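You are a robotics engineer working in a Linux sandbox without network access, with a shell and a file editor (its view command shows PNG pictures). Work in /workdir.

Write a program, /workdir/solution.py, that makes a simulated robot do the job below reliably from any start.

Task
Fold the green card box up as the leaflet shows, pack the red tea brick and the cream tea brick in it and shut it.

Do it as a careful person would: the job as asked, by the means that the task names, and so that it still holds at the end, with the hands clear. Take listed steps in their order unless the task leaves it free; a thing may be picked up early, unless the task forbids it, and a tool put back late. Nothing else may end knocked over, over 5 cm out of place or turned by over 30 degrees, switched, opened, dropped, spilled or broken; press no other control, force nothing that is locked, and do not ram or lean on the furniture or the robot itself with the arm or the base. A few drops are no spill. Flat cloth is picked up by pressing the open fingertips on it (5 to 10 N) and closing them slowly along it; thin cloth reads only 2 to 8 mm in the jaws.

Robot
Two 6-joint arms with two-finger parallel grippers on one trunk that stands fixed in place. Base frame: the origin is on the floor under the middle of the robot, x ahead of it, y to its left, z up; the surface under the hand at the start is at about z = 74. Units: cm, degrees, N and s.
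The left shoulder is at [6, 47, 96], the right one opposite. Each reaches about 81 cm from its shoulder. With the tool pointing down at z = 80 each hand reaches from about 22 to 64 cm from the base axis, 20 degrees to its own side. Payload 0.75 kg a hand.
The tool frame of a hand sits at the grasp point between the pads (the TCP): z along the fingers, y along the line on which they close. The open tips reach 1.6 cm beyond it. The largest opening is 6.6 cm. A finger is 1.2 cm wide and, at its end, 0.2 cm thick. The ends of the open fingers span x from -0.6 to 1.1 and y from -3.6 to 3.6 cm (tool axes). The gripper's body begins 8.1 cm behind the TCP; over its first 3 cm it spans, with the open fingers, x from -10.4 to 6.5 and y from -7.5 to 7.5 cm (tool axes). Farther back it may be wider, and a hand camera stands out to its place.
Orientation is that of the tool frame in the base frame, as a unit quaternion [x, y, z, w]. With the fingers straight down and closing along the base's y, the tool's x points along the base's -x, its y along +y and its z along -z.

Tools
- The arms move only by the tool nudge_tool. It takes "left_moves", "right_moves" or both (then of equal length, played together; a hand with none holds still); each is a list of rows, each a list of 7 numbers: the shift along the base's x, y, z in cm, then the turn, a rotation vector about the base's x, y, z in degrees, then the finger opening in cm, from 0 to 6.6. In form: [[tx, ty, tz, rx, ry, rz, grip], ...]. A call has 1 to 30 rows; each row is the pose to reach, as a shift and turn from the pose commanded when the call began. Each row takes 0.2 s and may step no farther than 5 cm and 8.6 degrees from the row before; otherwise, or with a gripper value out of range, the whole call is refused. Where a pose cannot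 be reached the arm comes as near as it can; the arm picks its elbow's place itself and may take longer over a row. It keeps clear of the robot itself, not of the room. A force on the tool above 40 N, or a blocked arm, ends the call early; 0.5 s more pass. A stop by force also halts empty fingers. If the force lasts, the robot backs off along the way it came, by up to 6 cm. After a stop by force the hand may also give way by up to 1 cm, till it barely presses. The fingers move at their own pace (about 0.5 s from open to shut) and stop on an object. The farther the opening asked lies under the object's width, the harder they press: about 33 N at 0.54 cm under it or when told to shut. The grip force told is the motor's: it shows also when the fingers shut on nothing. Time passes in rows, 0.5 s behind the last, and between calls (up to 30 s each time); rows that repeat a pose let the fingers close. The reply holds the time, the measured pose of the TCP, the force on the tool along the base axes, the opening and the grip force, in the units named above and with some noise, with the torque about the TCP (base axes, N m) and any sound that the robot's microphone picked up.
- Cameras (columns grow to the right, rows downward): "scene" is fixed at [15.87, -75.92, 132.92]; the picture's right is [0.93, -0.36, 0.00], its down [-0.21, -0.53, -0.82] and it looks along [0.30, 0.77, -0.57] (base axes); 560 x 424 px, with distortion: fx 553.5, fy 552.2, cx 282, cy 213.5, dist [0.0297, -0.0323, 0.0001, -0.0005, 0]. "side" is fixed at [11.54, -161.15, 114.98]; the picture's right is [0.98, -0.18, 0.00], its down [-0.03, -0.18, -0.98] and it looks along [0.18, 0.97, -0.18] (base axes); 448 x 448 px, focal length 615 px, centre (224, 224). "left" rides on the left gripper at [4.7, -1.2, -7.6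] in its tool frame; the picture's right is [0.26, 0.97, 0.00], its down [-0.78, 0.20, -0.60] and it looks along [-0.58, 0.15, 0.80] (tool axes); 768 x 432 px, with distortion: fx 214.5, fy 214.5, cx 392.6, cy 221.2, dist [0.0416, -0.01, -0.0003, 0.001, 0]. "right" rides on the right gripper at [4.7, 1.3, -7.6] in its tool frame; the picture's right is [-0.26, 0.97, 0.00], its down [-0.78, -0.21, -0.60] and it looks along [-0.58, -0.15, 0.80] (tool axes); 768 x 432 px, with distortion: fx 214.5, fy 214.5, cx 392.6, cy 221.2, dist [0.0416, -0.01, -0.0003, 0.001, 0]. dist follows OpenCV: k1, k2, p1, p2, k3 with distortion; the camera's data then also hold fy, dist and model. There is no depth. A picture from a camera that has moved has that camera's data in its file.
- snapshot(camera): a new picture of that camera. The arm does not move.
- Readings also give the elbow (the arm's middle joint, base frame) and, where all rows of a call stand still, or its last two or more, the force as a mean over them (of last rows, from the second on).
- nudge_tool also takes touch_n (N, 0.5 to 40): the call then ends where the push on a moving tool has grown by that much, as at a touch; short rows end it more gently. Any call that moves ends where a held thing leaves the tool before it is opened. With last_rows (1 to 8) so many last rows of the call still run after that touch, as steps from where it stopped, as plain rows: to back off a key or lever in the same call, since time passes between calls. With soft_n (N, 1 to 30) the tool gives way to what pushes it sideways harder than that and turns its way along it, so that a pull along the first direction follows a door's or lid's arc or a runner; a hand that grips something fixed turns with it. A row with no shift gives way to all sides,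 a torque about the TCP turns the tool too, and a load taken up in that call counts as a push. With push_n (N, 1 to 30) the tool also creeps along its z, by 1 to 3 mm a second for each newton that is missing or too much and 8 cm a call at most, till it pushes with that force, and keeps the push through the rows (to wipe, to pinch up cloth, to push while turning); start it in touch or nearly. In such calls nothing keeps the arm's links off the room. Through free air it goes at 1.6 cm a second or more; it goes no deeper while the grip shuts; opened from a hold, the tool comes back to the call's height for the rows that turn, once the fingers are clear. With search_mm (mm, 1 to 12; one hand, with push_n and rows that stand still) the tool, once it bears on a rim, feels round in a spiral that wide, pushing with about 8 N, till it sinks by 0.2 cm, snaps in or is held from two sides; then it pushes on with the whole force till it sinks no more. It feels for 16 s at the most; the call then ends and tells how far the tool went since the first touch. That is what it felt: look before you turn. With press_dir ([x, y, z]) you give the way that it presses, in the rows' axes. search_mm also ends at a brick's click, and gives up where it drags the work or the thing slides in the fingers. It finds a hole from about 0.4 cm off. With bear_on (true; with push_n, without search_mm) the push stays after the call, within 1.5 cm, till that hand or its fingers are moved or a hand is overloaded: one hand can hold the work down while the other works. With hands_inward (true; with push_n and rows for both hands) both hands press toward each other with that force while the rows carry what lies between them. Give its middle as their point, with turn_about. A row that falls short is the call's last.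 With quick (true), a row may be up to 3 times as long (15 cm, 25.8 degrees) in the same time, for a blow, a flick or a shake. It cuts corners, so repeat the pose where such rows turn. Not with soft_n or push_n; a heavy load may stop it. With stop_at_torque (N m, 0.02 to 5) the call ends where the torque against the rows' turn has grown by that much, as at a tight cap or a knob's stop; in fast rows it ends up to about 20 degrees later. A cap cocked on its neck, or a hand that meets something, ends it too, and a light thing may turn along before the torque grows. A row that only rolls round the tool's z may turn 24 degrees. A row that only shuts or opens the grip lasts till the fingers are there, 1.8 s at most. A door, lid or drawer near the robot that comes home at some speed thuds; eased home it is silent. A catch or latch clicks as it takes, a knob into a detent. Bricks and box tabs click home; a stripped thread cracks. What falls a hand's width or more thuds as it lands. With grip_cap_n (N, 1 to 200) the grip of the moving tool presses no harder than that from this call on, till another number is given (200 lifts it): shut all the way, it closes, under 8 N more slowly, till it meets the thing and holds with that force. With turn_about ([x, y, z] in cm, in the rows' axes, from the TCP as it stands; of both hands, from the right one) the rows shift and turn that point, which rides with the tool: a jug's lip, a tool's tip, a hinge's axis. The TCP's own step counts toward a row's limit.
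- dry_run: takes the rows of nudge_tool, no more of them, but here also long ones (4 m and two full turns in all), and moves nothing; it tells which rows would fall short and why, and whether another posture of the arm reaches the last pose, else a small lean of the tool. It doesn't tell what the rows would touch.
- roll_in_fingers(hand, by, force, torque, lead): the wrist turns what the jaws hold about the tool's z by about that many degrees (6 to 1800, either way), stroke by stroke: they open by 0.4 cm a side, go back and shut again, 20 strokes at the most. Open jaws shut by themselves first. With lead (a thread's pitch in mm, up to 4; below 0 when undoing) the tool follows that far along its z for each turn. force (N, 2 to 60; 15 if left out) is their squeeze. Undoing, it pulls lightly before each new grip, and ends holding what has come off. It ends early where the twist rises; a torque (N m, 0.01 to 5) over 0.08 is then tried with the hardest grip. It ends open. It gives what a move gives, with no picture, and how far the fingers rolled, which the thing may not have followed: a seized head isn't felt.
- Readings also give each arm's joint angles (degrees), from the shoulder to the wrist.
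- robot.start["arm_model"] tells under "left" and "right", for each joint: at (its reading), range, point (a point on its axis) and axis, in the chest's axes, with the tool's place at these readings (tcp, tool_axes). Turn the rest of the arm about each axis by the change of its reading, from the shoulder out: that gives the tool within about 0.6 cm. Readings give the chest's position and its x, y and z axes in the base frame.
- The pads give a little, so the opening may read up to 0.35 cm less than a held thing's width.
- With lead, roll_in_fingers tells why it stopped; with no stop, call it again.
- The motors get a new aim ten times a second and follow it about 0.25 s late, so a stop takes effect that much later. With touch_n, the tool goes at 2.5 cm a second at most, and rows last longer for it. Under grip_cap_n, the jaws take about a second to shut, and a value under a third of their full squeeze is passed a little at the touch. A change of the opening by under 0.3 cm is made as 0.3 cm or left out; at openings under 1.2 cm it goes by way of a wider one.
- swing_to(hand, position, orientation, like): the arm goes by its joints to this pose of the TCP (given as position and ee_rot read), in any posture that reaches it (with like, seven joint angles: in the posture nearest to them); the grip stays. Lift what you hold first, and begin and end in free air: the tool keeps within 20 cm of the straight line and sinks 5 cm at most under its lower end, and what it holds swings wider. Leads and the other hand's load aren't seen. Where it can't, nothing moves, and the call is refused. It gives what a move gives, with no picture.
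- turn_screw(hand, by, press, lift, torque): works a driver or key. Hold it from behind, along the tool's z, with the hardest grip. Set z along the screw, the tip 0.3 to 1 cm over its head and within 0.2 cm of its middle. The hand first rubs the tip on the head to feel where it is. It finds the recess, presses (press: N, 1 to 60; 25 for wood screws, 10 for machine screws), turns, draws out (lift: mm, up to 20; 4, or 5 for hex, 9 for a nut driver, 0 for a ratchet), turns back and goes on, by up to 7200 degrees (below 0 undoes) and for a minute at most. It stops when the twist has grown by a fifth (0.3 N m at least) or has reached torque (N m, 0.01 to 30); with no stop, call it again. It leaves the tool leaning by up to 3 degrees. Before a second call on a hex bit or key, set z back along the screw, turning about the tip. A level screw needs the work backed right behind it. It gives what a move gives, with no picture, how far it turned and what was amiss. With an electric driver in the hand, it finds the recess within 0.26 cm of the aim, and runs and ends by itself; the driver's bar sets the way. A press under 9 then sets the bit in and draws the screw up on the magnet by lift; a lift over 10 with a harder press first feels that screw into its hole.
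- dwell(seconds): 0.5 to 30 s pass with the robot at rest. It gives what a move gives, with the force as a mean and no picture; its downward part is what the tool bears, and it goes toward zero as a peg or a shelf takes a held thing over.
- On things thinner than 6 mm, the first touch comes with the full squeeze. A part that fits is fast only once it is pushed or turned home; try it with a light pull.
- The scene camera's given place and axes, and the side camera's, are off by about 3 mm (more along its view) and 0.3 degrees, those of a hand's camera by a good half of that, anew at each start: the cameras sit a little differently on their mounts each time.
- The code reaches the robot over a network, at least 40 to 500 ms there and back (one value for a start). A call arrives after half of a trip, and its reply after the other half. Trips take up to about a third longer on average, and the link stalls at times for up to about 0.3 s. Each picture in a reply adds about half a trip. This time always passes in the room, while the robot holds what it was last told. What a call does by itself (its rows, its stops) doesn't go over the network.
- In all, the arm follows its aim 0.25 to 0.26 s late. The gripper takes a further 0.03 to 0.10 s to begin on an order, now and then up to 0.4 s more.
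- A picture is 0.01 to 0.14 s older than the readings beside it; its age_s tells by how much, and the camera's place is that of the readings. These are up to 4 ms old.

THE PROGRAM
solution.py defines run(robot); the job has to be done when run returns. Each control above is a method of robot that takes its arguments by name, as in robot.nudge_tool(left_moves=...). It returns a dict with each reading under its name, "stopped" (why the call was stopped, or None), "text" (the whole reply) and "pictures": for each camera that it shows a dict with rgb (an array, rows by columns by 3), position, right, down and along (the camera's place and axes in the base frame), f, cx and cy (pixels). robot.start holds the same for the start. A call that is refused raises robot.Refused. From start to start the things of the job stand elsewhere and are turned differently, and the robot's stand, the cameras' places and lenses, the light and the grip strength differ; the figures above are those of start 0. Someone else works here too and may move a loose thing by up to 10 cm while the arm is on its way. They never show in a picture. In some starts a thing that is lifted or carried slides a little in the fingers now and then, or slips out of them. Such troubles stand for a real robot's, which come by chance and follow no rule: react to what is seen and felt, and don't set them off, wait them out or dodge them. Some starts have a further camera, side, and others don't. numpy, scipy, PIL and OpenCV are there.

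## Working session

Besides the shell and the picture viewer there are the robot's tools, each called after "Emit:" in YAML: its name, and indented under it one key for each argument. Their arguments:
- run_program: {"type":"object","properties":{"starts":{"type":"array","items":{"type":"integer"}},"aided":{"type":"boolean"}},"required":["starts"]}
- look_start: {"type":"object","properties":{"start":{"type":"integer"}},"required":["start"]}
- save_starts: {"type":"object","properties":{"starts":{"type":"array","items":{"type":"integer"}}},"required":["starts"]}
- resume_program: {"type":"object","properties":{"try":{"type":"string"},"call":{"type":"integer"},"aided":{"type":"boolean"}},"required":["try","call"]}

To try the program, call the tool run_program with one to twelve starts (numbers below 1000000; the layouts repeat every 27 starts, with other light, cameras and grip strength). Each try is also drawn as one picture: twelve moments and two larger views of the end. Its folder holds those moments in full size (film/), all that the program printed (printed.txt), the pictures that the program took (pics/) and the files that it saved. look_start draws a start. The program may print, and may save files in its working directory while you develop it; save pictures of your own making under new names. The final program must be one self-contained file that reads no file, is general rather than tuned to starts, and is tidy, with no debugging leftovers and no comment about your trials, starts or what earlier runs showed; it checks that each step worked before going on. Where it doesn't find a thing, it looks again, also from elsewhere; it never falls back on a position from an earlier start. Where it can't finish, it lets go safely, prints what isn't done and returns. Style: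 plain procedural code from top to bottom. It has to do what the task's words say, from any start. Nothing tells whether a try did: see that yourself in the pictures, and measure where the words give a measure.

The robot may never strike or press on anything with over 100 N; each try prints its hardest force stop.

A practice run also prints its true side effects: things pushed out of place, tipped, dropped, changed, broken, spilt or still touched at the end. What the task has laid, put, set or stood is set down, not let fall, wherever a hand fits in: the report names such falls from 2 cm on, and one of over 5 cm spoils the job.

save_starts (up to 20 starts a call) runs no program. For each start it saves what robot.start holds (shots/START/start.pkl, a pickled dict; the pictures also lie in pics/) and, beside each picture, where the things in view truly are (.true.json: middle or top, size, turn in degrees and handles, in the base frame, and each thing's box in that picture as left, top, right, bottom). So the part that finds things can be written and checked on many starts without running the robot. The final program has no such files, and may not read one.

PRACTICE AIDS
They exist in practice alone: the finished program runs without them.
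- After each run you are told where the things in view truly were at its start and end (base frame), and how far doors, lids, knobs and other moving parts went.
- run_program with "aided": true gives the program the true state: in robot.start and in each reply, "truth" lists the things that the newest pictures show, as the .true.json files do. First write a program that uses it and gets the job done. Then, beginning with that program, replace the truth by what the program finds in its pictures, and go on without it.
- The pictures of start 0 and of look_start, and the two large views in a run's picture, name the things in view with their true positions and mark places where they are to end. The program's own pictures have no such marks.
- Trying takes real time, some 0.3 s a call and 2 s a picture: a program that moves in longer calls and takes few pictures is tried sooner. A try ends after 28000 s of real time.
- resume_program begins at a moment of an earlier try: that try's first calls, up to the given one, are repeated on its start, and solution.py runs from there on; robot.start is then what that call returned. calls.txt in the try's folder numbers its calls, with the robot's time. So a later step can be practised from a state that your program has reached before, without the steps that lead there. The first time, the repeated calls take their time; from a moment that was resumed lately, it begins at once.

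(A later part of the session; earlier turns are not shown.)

```bash
cd /workdir; cat dev/wrap.py; cat dev/h.py
```

```text
import sys; sys.path.insert(0,'/workdir/dev')
import h
def run(robot): h.run(h.Rec(robot))
"""dev harness: loads src/*.py into one namespace"""
import sys,glob,pickle,time; sys.path.insert(0,'/workdir/dev')
for _f in sorted(glob.glob('/workdir/src/*.py')): exec(compile(open(_f).read(),_f,'exec'))
from rec import Rec,read,unpack,pack
import lib
np.set_printoptions(precision=2,suppress=True,linewidth=200)
TN={'front':'front wall','top':'wall top','inner':'inner wall','back':'back wall','lid':'lid','flap':'lid flap'}
for m,w in (('+','right'),('-','left')): TN.update({'side'+m:w+' side','front ear'+m:w+' front ear','back ear'+m:w+' back ear','wing'+m:w+' lid wing'})
SHORT={n:n.replace('front ear','fe').replace('back ear','be').replace('side','s').replace('wing','w') for n in NAMES}
def true_state(truth,x=None):
    """box state from truth (nan where not listed)"""
    th=lib.tstate(truth); s=np.full(17,np.nan)
    for n,t in TN.items():
        if t in th: s[ANGLE[n]]=th[t]['now']
    P=[(PANELS[n][1],th[TN[n]]['pivot']) for n in ('front','back','side+','side-') if TN[n] in th]
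    if '' in th: P.append(((0,0),th['']['centre']))
    if len(P)>=2:
        a=np.array([complex(*p[0]) for p in P]); b=np.array([complex(*p[1][:2]) for p in P])
        r=((b-b.mean())*(a-a.mean()).conj()).sum(); r/=abs(r); c=b.mean()-r*a.mean(); s[:3]=c.real,c.imag,np.degrees(np.angle(r))
    return s,(th['']['tilt'],th['']['centre'][2]) if '' in th else None
def fmt(s): return f"({s[0]:.2f},{s[1]:.2f},{s[2]:.1f}) "+' '.join(f"{SHORT[n]}={s[ANGLE[n]]:.0f}" for n in NAMES[1:] if abs(s[ANGLE[n]])>=1.5)
def peek(tag='',cams=('scene',),use=False):
    s=np.full(17,np.nan); t=None
    for c in cams:
        r=NOW['robot'].snapshot(camera=c); s1,t1=true_state(r['truth']); s=np.where(np.isnan(s),s1,s); t=t or t1
    print(f"#{NOW['robot'].n} {tag} TRUE",fmt(s),'' if t is None or (t[0]==0 and t[1]<74.25) else f'tilt {t}')
    if use: X[:17]=np.where(np.isnan(s),X[:17],s)
    return s
def local(p): return turn(EZ*X[2]).T@(p-at(0,0,0))
def tell(h,tag=''):
    p,M=tool(h); a=aimed(h); B=turn(EZ*X[2]).T; r=NOW['reply']
    print(f"#{NOW['robot'].n} {tag} {h[0]} tcp {local(p)} miss {B@(p-a[0])} rot {(B@turn_of(M@a[1].T)).round(1)} F {(B@r[h+'_ft_force']).round(0)} g {r[h+'_grip_width']} {r[h+'_finger_force']}",r['stopped'] or '')
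def draw(view,state,sc=1):
    im=cv2.resize(np.ascontiguousarray(view['rgb'][:,:,::-1]),None,fx=sc,fy=sc,interpolation=cv2.INTER_CUBIC); m=cv2.resize(view['hidden'],None,fx=sc,fy=sc)
    im[(m>0)&(cv2.erode(m,np.ones((3,3),'u1'))==0)]=(255,128,0)
    _,pix,nor,_=edges_in_view(view,state,np.ones(len(NAMES),bool))
    if len(pix):
        off,found=find_edges(view,pix,nor,np.full(len(pix),3.0))
        for p,ok in zip((pix+0.5)*sc-0.5,found&(abs(off)<1.2)): cv2.circle(im,(int(p[0]*16),int(p[1]*16)),16,(255,0,255) if ok else (0,0,255),-1,cv2.LINE_AA,4)
    return im
import copy
def snap_state(): return copy.deepcopy((X,COV.astype('f8'),ARM,{k:(pack(v) if k=='reply' else v) for k,v in NOW.items() if k not in ('robot','view','views','floor')},BRICKS))
def set_state(st):
    X[:],COV[:]=st[:2]
    for h in HANDS: ARM[h].clear(); ARM[h].update({'unsure':np.eye(6)*0.2,**copy.deepcopy(st[2][h])})
    NOW.update(copy.deepcopy(st[3])); NOW.setdefault('floor',np.array([[-99.,0]])); NOW.setdefault('locked',set()); BRICKS.clear(); BRICKS.update(copy.deepcopy(st[4]) if st[4:] else {})
def mark(name):
    n=NOW['robot'].n; print(f'== mark {name} call {n}')
    with open('marks.pkl','ab') as f: pickle.dump((name,n,snap_state()),f)
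def restore(robot,run,name):
    _,n,st=[m for m in read(run,'marks.pkl') if (m[0]==name if isinstance(name,str) else m[1]<=name)][-1]
    n=n if isinstance(name,str) else name
    set_state(st); NOW['robot']=Rec(robot,n)
_send=send
def ang(name,cam='left'):
    r=NOW['robot'].snapshot(camera=cam); s=true_state(r['truth'])[0]; X[:17]=np.where(np.isnan(s),X[:17],s); return s[ANGLE[name]]
def note(hand,text,name=None):
    if name:
        r=NOW['robot'].snapshot(camera=hand); t=true_state(r['truth'])[0]; text+=" is "+"/".join(f"{t[ANGLE[n]]:.0f}" for n in (('front','top','inner') if name=='inner' else (name,)))
    print(f"#{NOW['robot'].n}",text)
def heard(): return [l for l in NOW['reply']['text'].split('\n') if any(w in l for w in ('sound','click','hear','thud','micro'))]
def offline(run,name):
    _,n,st=[m for m in read(run,'marks.pkl') if (m[0]==name if isinstance(name,str) else m[1]<=name)][-1]; set_state(st)

# ---- new dev hooks
def send(*a,**k):
    try: _send(*a,**k)
    finally:
        with open('marks.pkl','ab') as f: pickle.dump((NOW['robot'].n,NOW['robot'].n,snap_state()),f)

def report(hand,found):
    tr=NOW['robot'].last.get('truth'); m,n=NOW['fit']; out=f"#{NOW['robot'].n} {hand[0]} {'ok' if found else 'MISS'} {m.sum():.0f}/{n.sum():.0f}"
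    if NOW.get('unmet') and found: out+=' unmet '+','.join(SHORT[k] for k in NOW['unmet'])
    if unknown(): out+=' unk '+','.join(SHORT[k] for k in unknown())
    if tr:
        s,t=true_state(tr); d=X[:17]-s; d[2]=wrap(d[2])
        out+=f" d({d[0]:.1f},{d[1]:.1f},{d[2]:.1f}) "+' '.join(f"{SHORT[k]}={s[ANGLE[k]]:.0f}"+(f"[{X[ANGLE[k]]:.0f}]" if abs(d[ANGLE[k]])>2.5 else '') for k in NAMES[1:] if abs(s[ANGLE[k]])>=2 or abs(d[ANGLE[k]])>2.5)
        if t and (t[0]>0 or t[1]>74.25): out+=f' tilt {t}'
    else: out+=' '+fmt(X)
    print(out)
def report_brick(colour,score,place):
    tr=[t for t in NOW['robot'].last.get('truth',[]) if t['name']=='tea brick']; out=f"#{NOW['robot'].n} brick {colour} {score:.2f} {np.array(place).round(1)}"
    if tr:
        t=min(tr,key=lambda t:np.hypot(t['centre'][0]-place[0],t['centre'][1]-place[1])); out+=f" d({place[0]-t['centre'][0]:.1f},{place[1]-t['centre'][1]:.1f},{(place[2]-t['yaw']+90)%180-90:.0f})"
    print(out)
def note(hand,text,name=None):
    if name and 'truth' in NOW['robot'].start:
        r=NOW['robot'].snapshot(camera=hand); t,tl=true_state(r['truth']); text+=" is "+"/".join(f"{t[ANGLE[n]]:.0f}" for n in {'inner':WALL,'lid':('back','lid','flap')}.get(name,(name,)))
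        if tl and tl[0]>2: text+=f' tilt {tl[0]}'
    print(f"#{NOW['robot'].n}",text)
DEV={}
def dev_steps(steps):
    if 'resume' in DEV: restore(NOW['robot'].rb,*DEV['resume'])
    if 'then' in DEV: DEV['then']()
    names=[n for n,_ in steps]; find=lambda w:[k for k,n in enumerate(names) if w in n][0]
    return steps[find(DEV.get('first','find')):find(DEV.get('last','shut'))+1]

# ---- quiet logging: everything goes to log.txt in the try's folder when run on the robot
import builtins,os
_seen={}
def print(*a,**k):
    if 'robot' in NOW and hasattr(NOW['robot'],'rb') and not DEV.get('loud'):
        with open('log.txt','a') as f: builtins.print(*a,file=f,**k)
        if str(a[0]).startswith('Stopped'): builtins.print(*a)
    else: builtins.print(*a,**k)
def report(hand,found):
    tr=NOW['robot'].last.get('truth'); m,n=NOW['fit']; out=f"#{NOW['robot'].n} {hand[0]} {'' if found else 'MISS '}{m.sum():.0f}/{n.sum():.0f}"
    if NOW.get('unmet') and found: out+=' unmet '+','.join(SHORT[k] for k in NOW['unmet'])
    if unknown(): out+=' unk '+','.join(SHORT[k] for k in unknown())
    s,t=true_state(tr) if tr else (X[:17].copy(),None)
    d=X[:17]-s; d[2]=wrap(d[2])
    if tr and np.abs((d[:3]-_seen.get('d',0))*[1,1,0.3]).max()>0.2: out+=f" d({d[0]:.1f},{d[1]:.1f},{d[2]:.1f})"; _seen['d']=d[:3]
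    if apart(X[:3],_seen.get('pose',0))>0.7: out+=f" at({X[0]:.1f},{X[1]:.1f},{X[2]:.0f})"; _seen['pose']=X[:3].copy()
    for k in NAMES[1:]:
        now=np.array([s[ANGLE[k]],X[ANGLE[k]]])
        if not np.isnan(now[0]) and np.abs(now-_seen.get(k,0)).max()>2.5:
            out+=f" {SHORT[k]}={now[0]:.0f}"+(f"[{now[1]:.0f}]" if abs(now[0]-now[1])>2.5 else ''); _seen[k]=now
    if t and (t[0]>1 or t[1]>74.3): out+=f' tilt {t}'
    print(out)
```

```bash
cd /workdir && cat src/45_room.py src/60_fold.py src/62_ears.py
```

```text
# ---------------------------------------------------------------- keeping clear

PLATE = np.array([17.0, 83.0])  # how far ahead and how high the robot's own stand reaches
BODY = np.array([[(-1.5, -4.0, -8.1), (3.0, 4.0, -4.5)], [(-3.0, -7.5, -11.0), (3.0, 7.5, -8.1)],
                 [(-3.0, -4.0, -23.0), (3.0, 4.0, -11.0)], [(-10.4, -2.5, -14.5), (-3.0, 2.5, -8.6)],
                 [(3.0, -2.8, -12.0), (6.5, 2.8, -7.4)]])
BODY_POINTS = np.array([point for low, high in BODY for point in block(*np.linspace(low, high, 3).T)])
SHUT_FINGERS = np.array([[(-0.5, -1.0, -1.0), (1.4, 1.0, 0.5)], [(-1.0, -1.8, -3.0), (2.1, 1.8, -1.0)],
                         [(-1.4, -2.5, -8.1), (3.0, 2.5, -3.0)]])
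TIP = np.array([0.35, 0.0, 1.74])  # the fingers' ends in tool axes, when shut
BRICK = np.array([9.0, 4.4, 1.7])


def other(hand):
    return HANDS[1 - HANDS.index(hand)]


def tip_of(side, grip):
    """The end of one finger's inner face, in tool axes."""
    return TIP + EY * side * grip / 2


def tips(way):
    return np.array([p + M @ tip_of(side, grip) for p, M, grip in way for side in (1, -1)])


def gap_to_hand(pose, points, fingers=True):
    """How far the nearest of some points is from a gripper's body, or from that and its fingers."""
    boxes = np.vstack([BODY, SHUT_FINGERS + np.outer((-1, 1), EY) * pose[2] / 2]) if fingers else BODY
    local = ((points - pose[0]) @ pose[1])[:, None]
    return np.linalg.norm(local - np.clip(local, boxes[:, 0], boxes[:, 1]), axis=2).min(initial=99)


def gap_to_brick(brick, points):
    """How far the nearest of some points is from a brick on the table."""
    local = np.abs((points - [*brick[:2], TABLE]) @ turn(EZ * brick[2]))
    return np.linalg.norm(np.maximum(local - BRICK * [0.5, 0.5, 1], 0), axis=1).min()


def gap_to_things(points, but=None):
    """How far the nearest of some points is from the leaflet and the bricks."""
    return min([gap_to_leaflet(points).min()] + [gap_to_brick(BRICKS[colour], points) for colour in BRICKS if colour != but])


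def raised_card(angles=()):
    """Points along the edges of the card that stand up from the table, with some creases at other angles."""
    points = outline_points(state_with(angles))[::3]
    return points[points[:, 2] > TABLE + 1]


def forearm(hand, pose):
    return np.linspace(*chain(hand, joints(hand, *pose[:2]))[3][2:4], 7)


def gap_between(hand, pose, other_pose):
    """How far apart the two arms are."""
    poses = {hand: pose, other(hand): other_pose}
    bodies = [np.vstack([poses[name][0] + BODY_POINTS @ poses[name][1].T, tips([poses[name]])]) for name in HANDS]
    links = [forearm(name, poses[name]) for name in HANDS]
    return min(np.linalg.norm(links[0][:, None] - links[1], axis=2).min() - 7,
               *(min(gap_to_hand(poses[name], bodies[1 - k], False), gap_to_hand(poses[name], links[1 - k], False) - 3.5)
                 for k, name in enumerate(HANDS)))


def gaps_to_fixtures(way):
    """What a way has to spare toward the robot's stand, the table and the leaflet."""
    points = np.vstack([p + BODY_POINTS @ M.T for p, M, _ in way])
    return [np.linalg.norm(np.maximum(points[:, ::2] - PLATE, 0), axis=1).min() - 2.2, points[:, 2].min() - TABLE - 0.8,
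            gap_to_leaflet(np.vstack([points, tips(way)])).min() - 1.5]


def room(hand, way, other_way=()):
    """What a way of (place, axes, opening) has to spare, in cm or in pairs of degrees; below 0 it will not do."""
    spare = [margin(hand, way) / 2, *gaps_to_fixtures(way)]
    if min(spare) > 0:
        spare += [gap_between(hand, pose, other_pose) - 2.5 for pose in way for other_pose in other_way]
    return min(spare)


def gaps(hand, pose, card):
    """What a pose in free air has to spare toward each kind of thing."""
    return np.array([*gaps_to_fixtures([pose]), gap_between(hand, pose, aimed(other(hand))) - 2.5,
                     gap_to_hand(pose, card) - 1.5, tips([pose])[:, 2].min() - TABLE - 3])
# ---------------------------------------------------------------- folding panels that lie on the table

# panel: the middle of its crease, the way out to its edge, its width
STRIPS = {'flap': ((-23.8, 0), (-1, 0), 3.2)}
for tag, sign in SIGN.items():
    STRIPS['side' + tag] = ((0, sign * 7.65), (0, sign), 4.15)
    STRIPS['wing' + tag] = ((-18.4, sign * 7.2), (0, sign), 3.35)
MOST_LEAN = 42


def slope(name):
    """The angle between a panel and the table."""
    return X[ANGLE[name]]


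def across(out, lean, style):
    """Tool axes with the jaws across a crease. The fingers lean inward, and tilt along the crease as the style says."""
    (cos, sin), (flip, tilt) = ray(lean), style
    opens = out * cos + EZ * sin
    return turn(opens * tilt) @ axes(out * sin - EZ * cos, flip * opens)


def corner(style):
    """How much lower than the middle of a tilted fingertip its corner lies."""
    return 0.5 * abs(np.sin(style[1] * RAD))


def straddle(name, style, inset, lean, grip, lift=0.0):
    """Tool pose with one fingertip on the card inside a crease and the other, leaning up from it, outside."""
    (u, v), out, _ = STRIPS[name]
    out = toward(*out, 0)
    M = across(out, lean, style)
    height = CARD + lift + 0.2 * max(np.sin(lean * RAD), 0)
    tip = at(u, v, height) - out * inset - across(out, lean, (1, 0))[:, 2] * corner(style)
    return tip - M @ tip_of(-style[0], grip), M, grip


def astride(name, style, angle, radius, grip):
    """Tool pose with the fingers on either face of a panel, their tips at a radius from its crease."""
    (u, v), out, _ = STRIPS[name]
    out, (cos, sin) = toward(*out, 0), ray(angle)
    M = across(out, angle - 90, style)
    return at(u, v, CARD / 2) + (out * cos + EZ * sin) * (radius + corner(style)) - M @ TIP, M, grip


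def best_style(hand, way_for):
    """The way round of the jaws and the least tilt that leave a way room enough: that room, and the style."""
    best = None
    for tilt in (0, 10, -10, 18, -18, 25, -25, 32, -32):
        for flip in (1, -1):
            spare = min(room(hand, way_for((flip, tilt))), 1.5) - 0.02 * abs(tilt)
            best = (spare, (flip, tilt)) if best is None or spare > best[0] else best
        if best[0] > 1.3 - 0.02 * abs(tilt):
            break
    return best


def fingertip(hand, side):
    p, M = tool(hand)
    return p + M @ tip_of(side, opening(hand))


def feel_flat_edge(hand, name, style, inset, grip):
    """Rolls on the outer fingertip, which stands on the table, till the inner one lands. Gives that lean."""
    lean, lowest = -(CARD / grip) / RAD - 3, np.inf
    for _ in range(9):
        ARM[hand]['spot'] = tip_of(0, grip)
        go(hand, *straddle(name, style, inset, lean, grip, -CARD - grip * np.sin(lean * RAD)), push=-EZ * 6)
        height = fingertip(hand, style[0])[2]
        if height > lowest + 0.025:
            break
        lean, lowest = lean + 1, min(lowest, height)
    return lean - max(height - lowest, 0) / grip / RAD


def prise(hand, name, style):
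    """Grips from the card inside the crease to the panel's edge, and turns the hand up about the inner fingertip.

    The edge of a flat panel is held by friction alone, so once it is off the table the hand presses and grips harder.
    """
    (u, v), out, width = STRIPS[name]
    out, rest, flip = toward(*out, 0), max(slope(name), 0), style[0]
    flat = rest < 4
    inset = min(5.8 - width * np.cos(rest * RAD), 1.2 + rest / 16, 2.4)
    lean, span = -5.5 if flat else -1, inset + width * np.cos(rest * RAD)

    def turned(first, last, count):
        return [(*straddle(name, style, inset, angle, np.interp(angle, (lean, MOST_LEAN), (span - 0.2, width)))[:2], None)
                for angle in np.linspace(first, last, count + 1)[1:]]

    go(hand, *straddle(name, style, inset, lean, span + 0.7, width * np.sin(rest * RAD) + 0.9), pace=2.0)
    settle(hand)
    lean = feel_flat_edge(hand, name, style, inset, span + 0.7) - 0.8 if flat else lean - 0.45
    press = -EZ * (24 if flat else 18)
    ARM[hand]['spot'] = tip_of(-flip * (0.6 if flat else 1), span)
    go(hand, *straddle(name, style, inset, lean, span + 0.7), push=-EZ * 4, rest=0)
    go(hand, push=press, rest=0)
    go(hand, *straddle(name, style, inset, lean, span - 0.2)[:2], width - 1.4, push=press - out * 3, grip_cap_n=12, rest=3)
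    ARM[hand]['spot'] = tip_of(-flip, span)
    caught=(opening(hand), round(float(fingertip(hand,flip)[2]-fingertip(hand,-flip)[2]),2))  # dev
    if flat:
        follow(hand, turned(lean, lean + 4, 2), rest=0)
        go(hand, push=press - EZ * np.clip(26 - NOW['reply'][hand + '_ft_force'][2], 0, 11) - out * 4)
        follow(hand, turned(lean + 4, 17, 7), rest=0, grip_cap_n=(15, 19, 17)[NOW['tries'] % 3])
    follow(hand, turned(17, MOST_LEAN, 5) if flat else turned(lean, MOST_LEAN, 9), spin=6, push=-EZ * 18 - out * 3)
    note(hand, f'prise {name} rest {rest:.0f} a {inset:.1f} lean {lean:.1f} span {span:.2f} got {caught}->{opening(hand)} f {NOW["reply"][hand+"_finger_force"]}', name)  # dev
    inset = (at(u, v, 0) - fingertip(hand, -flip)) @ out
    way = [straddle(name, style, inset, *step) for step in np.linspace((MOST_LEAN, opening(hand)), (30, 6.2), 5)]
    go(hand, *way[0], push=-EZ * 8, grip_cap_n=200, rest=0)
    follow(hand, way[1:], push=-EZ * 4, rest=0)
    follow(hand, [straddle(name, style, inset, 30, 6.2, 0.5)], push=(0, 0, 0), rest=0)
    follow(hand, [straddle(name, style, inset, 30, 6.2, 5), over(name, style)], pace=2.0, spin=7)


def over(name, style):
    """Tool pose in free air over a crease."""
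    return straddle(name, style, 3.0, 0, 6.6, 6)


def bending(name, style, inset, angle):
    """Tool pose with one fingertip planted inside a crease and the other on the panel's outer face."""
    radius, (cos, sin) = 0.62 * min(STRIPS[name][2], inset), ray(angle)
    span, height = inset + radius * cos + sin * CARD / 2, radius * sin - (1 + cos) * CARD / 2
    return straddle(name, style, inset, np.arctan2(height, span) / RAD, min(np.hypot(span, height), 6.6))


def bend(hand, name, style, goal):
    """Turns a raised panel on about its crease, well past upright, since it springs back."""
    rest, width = slope(name), STRIPS[name][2]
    inset = min(width + 0.6, 5.9 - width * np.cos(rest * RAD))
    go(hand, *straddle(name, style, inset, 5, 6.6, 4), pace=2.0)
    settle(hand, 0.2)
    ARM[hand]['spot'] = tip_of(-style[0], 4)
    go(hand, *straddle(name, style, inset, 5, 6.6), push=-EZ * 3, rest=0)
    go(hand, push=-EZ * 14, rest=0)
    follow(hand, [bending(name, style, inset, angle) for angle in np.linspace(rest, goal, 14)],
           pace=0.4, push=-EZ * 18, rest=3)
    note(hand, f'bend {name} rest {rest:.0f} g {opening(hand)} f {NOW["reply"][hand+"_finger_force"]} tips {local(fingertip(hand,-style[0]))} {local(fingertip(hand,style[0]))} want {goal}', name)  # dev
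    NOW['robot'].dwell(seconds=10)
    follow(hand, [bending(name, style, inset, angle) for angle in np.linspace(goal, 0.6 * goal - 5, 6)[1:]]
           + [straddle(name, style, inset, 12, 6.6)], push=-EZ * 5, rest=0)
    go(hand, *straddle(name, style, inset, 12, 6.6, 0.5), push=(0, 0, 0), rest=0)
    follow(hand, [straddle(name, style, inset, 12, 6.6, 4.5), over(name, style)], pace=2.0, spin=7)


def strip_way(name, style):
    """The main poses that folding a panel up goes through."""
    return [straddle(name, style, inset, lean, 5) for inset, lean in ((1.2, -5), (1.2, 20), (2.7, MOST_LEAN), (4.2, 30))]


def plan_strip(name):
    """The room there is for folding a panel up, and the style and the hand that have most."""
    (u, v), out, width = STRIPS[name]
    landing = at(u, v, 0) + np.outer((-4.5, width + 1.2), toward(*out, 0))
    ground = min(on_table(landing).min(), gap_to_things(landing[1:]) - 1)
    if ground < 0:
        return ground, None, None
    plans = [(*best_style(hand, lambda style: strip_way(name, style)), hand) for hand in HANDS]
    spare, style, hand = max(plans, key=lambda plan: plan[0])
    return min(spare - 0.015 * abs(style[1]), ground + 0.5), style, hand


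def work_strip(name, goal):
    """Lifts a panel, or bends it on to a goal once it stands high enough for that."""
    arrange(lambda: plan_strip(name)[0], LID_POSE if hangs_on(name, 'lid') else (40, 13, -50))
    _, style, hand = plan_strip(name)
    park(other(hand))
    approach(hand, lambda: over(name, style))
    NOW['tries'] += 1
    low = slope(name) < (46 if NOW['tries'] < 8 else 37)
    try:
        if low:
            prise(hand, name, style)
        else:
            NOW['bends'] += 1
            bend(hand, name, style, goal)
    finally:
        expect({name: slope(name) + 22 if low else 0.55 * goal})
        doubt(slice(0, 3), 0.9)
    look(hand)
    for _ in range(0 if slope(name) < 46 else 3):
        before = X[:3].copy(), slope(name)
        expect({name: slope(name)}, 20)
        look(hand, False)
        if apart(X[:3], before[0]) < 0.8 and abs(slope(name) - before[1]) < 5:
            break


def fold_strip(name, goal, enough):
    """Bends a panel up to a goal, so that it springs back to about enough; each further bend gains less."""
    NOW.update(tries=0, bends=0)
    till(lambda: slope(name) >= enough + 3 - 3 * NOW['bends'], lambda: work_strip(name, goal), 14, f'the {name} is not up')


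def fold_sides():
    for name in sorted(('side+', 'side-'), key=lambda name: -plan_strip(name)[0]):
        fold_strip(name, 150, 78)
# ---------------------------------------------------------------- holding the card down, folding the ears

PIN_SPOTS = {'right': [(13.5, 0), (14, -5.5), (14, 5.5), (9, -4), (2, -1)],
             'left': [(-2, 0), (-9, 0), (-14, 0), (-14, 5), (-20, 0)]}


def pinning(hand, u, v, tilt, roll):
    """Tool pose with the shut fingertips on a spot of the card."""
    M = leaning(own_way(hand, at(u, v, 0)), tilt, roll)
    return at(u, v, CARD + 0.5 * np.sin(tilt * RAD) * abs(np.cos(roll * RAD))) - M @ TIP, M, 0.0


def plan_pin(hand, spots, other_way):
    """The room a hand has for pressing on one of some spots while the other works, and what gives its pose there."""
    best, card = (-np.inf, None), raised_card()
    for k, (u, v) in enumerate(spots):
        for tilt, roll in itertools.product(range(0, 43, 6), (0, 155, -155, 90, -90)):
            pose_for = functools.partial(pinning, hand, u, v, tilt, roll)
            pose = pose_for()
            most = min(1.5, margin(hand, [pose, drawn_back(pose, 6)]) / 2 - 1, on_table(at(u, v, 0)) - 1)
            most -= 0.1 * k + 0.005 * tilt
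            if most > best[0]:
                spare = min(most, room(hand, [pose], other_way), 3 * gap_to_hand(pose, card) - 1)
                best = (spare, pose_for) if spare > best[0] else best
    return best


def drawn_back(pose, back, up=0.0):
    p, M, grip = pose
    return p - M[:, 2] * back + EZ * up, M, grip


def pin(hand, pose_for, force):
    """Holds the card down with a hand's fingertips."""
    approach(hand, lambda: drawn_back(pose_for(), 3, 6))
    ARM[hand]['spot'] = TIP
    follow(hand, [drawn_back(pose_for(), 3, 2), drawn_back(pose_for(), 0, 0.5)], pace=2.0, rest=0)
    go(hand, *pose_for(), push=-EZ * force)


def unpin(hand):
    go(hand, push=(0, 0, 0), rest=0)
    go(hand, *drawn_back(aimed(hand), 4, 6), pace=2.0)


def pinching(name, spot, along, flip, grip, angles, back=0.0):
    """Tool pose with the fingers on either face of a panel; spot and along are given on the flat blank."""
    place, own = on_panel(name, spot, angles)
    M = axes(own @ [*along, 0], flip * own[:, 2])
    return place - M @ (TIP + EZ * back), M, grip


def on_ear(name, style, angle, grip, back=0.0):
    """Tool pose with the fingers on either face of an ear, from above."""
    (u, v), (flip, lean) = PANELS[name][1], style
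    along = ray(lean)[::-1] * np.sign([u, -v])
    return pinching(name, (u + 3.0 * np.sign(u), 10.0 * np.sign(v)), along, flip, grip, {name: angle}, back)


def plan_ear(name):
    """Which hand folds an ear, how, and where the other one holds the card down; first comes the room it has."""
    plans = []
    for hand in HANDS:
        for style in [(flip, lean) for lean in (0, 8, -8, 16, -16) for flip in (1, -1)]:
            way = [on_ear(name, style, angle, 0) for angle in range(0, 151, 30)] + [on_ear(name, style, 0, 0, 5)]
            plans.append((min(room(hand, way), 2) - 0.02 * abs(style[1]), hand, style, way))
    plans = sorted(plans, key=lambda plan: -plan[0])[:3]
    for k, (spare, hand, style, way) in enumerate(plans):
        pin_spare, pose_for = plan_pin(other(hand), PIN_SPOTS[other(hand)], way) if spare > 0 else (spare, None)
        plans[k] = min(spare, pin_spare), hand, style, pose_for
    return max(plans, key=lambda plan: plan[0])


def roll_ear(hand, name, style, goal):
    """Pinches an ear from above and rolls it round its crease."""
    rest = X[ANGLE[name]]
    go(hand, *on_ear(name, style, rest, 2.4, 2.2))
    settle(hand, 0.2)
    go(hand, *on_ear(name, style, rest, 2.4))
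    go(hand, grip=0)
    caught=opening(hand)  # dev
    follow(hand, [on_ear(name, style, angle, 0) for angle in np.linspace(rest, goal, 20)[1:]], spin=8, rest=4)
    note(hand, f'ear {name} got {caught}->{opening(hand)} want {goal}', name)  # dev
    NOW['robot'].dwell(seconds=10)
    back = 0.62 * goal - 3
    follow(hand, [on_ear(name, style, angle, 0) for angle in np.linspace(goal, back, 9)[1:]], spin=8, rest=0)
    go(hand, grip=2.4)
    go(hand, *on_ear(name, style, back, 2.4, 5), pace=2.0)


def has_sunk(side):
    """Whether a side stands too low while it can still be bent on, with both its ears straight."""
    return X[ANGLE[side]] < 72 and max(X[ANGLE[name]] for name in NAMES if PANELS[name][0] == side) < 15


def work_ear(name):
    """One hand holds the card down while the other folds an ear in."""
    if has_sunk(PANELS[name][0]):
        fold_strip(PANELS[name][0], 150, 78)
        NOW['bends'] = 0
    arrange(lambda: plan_ear(name)[0], (40, 13, -50))
    _, hand, style, pose_for = plan_ear(name)
    park(hand)
    pin(other(hand), pose_for, 16)
    approach(hand, lambda: on_ear(name, style, X[ANGLE[name]], 2.4, 5))
    if has_sunk(PANELS[name][0]):
        raise Jam('the side has sprung back')
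    try:
        roll_ear(hand, name, style, 147)
    finally:
        expect({name: 75}, 28)
    NOW['bends'] += 1
    unpin(other(hand))
    look(hand)


def fold_ears():
    for name in ('front ear+', 'back ear+', 'back ear-', 'front ear-'):
        NOW['bends'] = 0
        till(lambda: X[ANGLE[name]] >= 83 - 2 * NOW['bends'], lambda: work_ear(name), 5, f'the {name} is not in')
```

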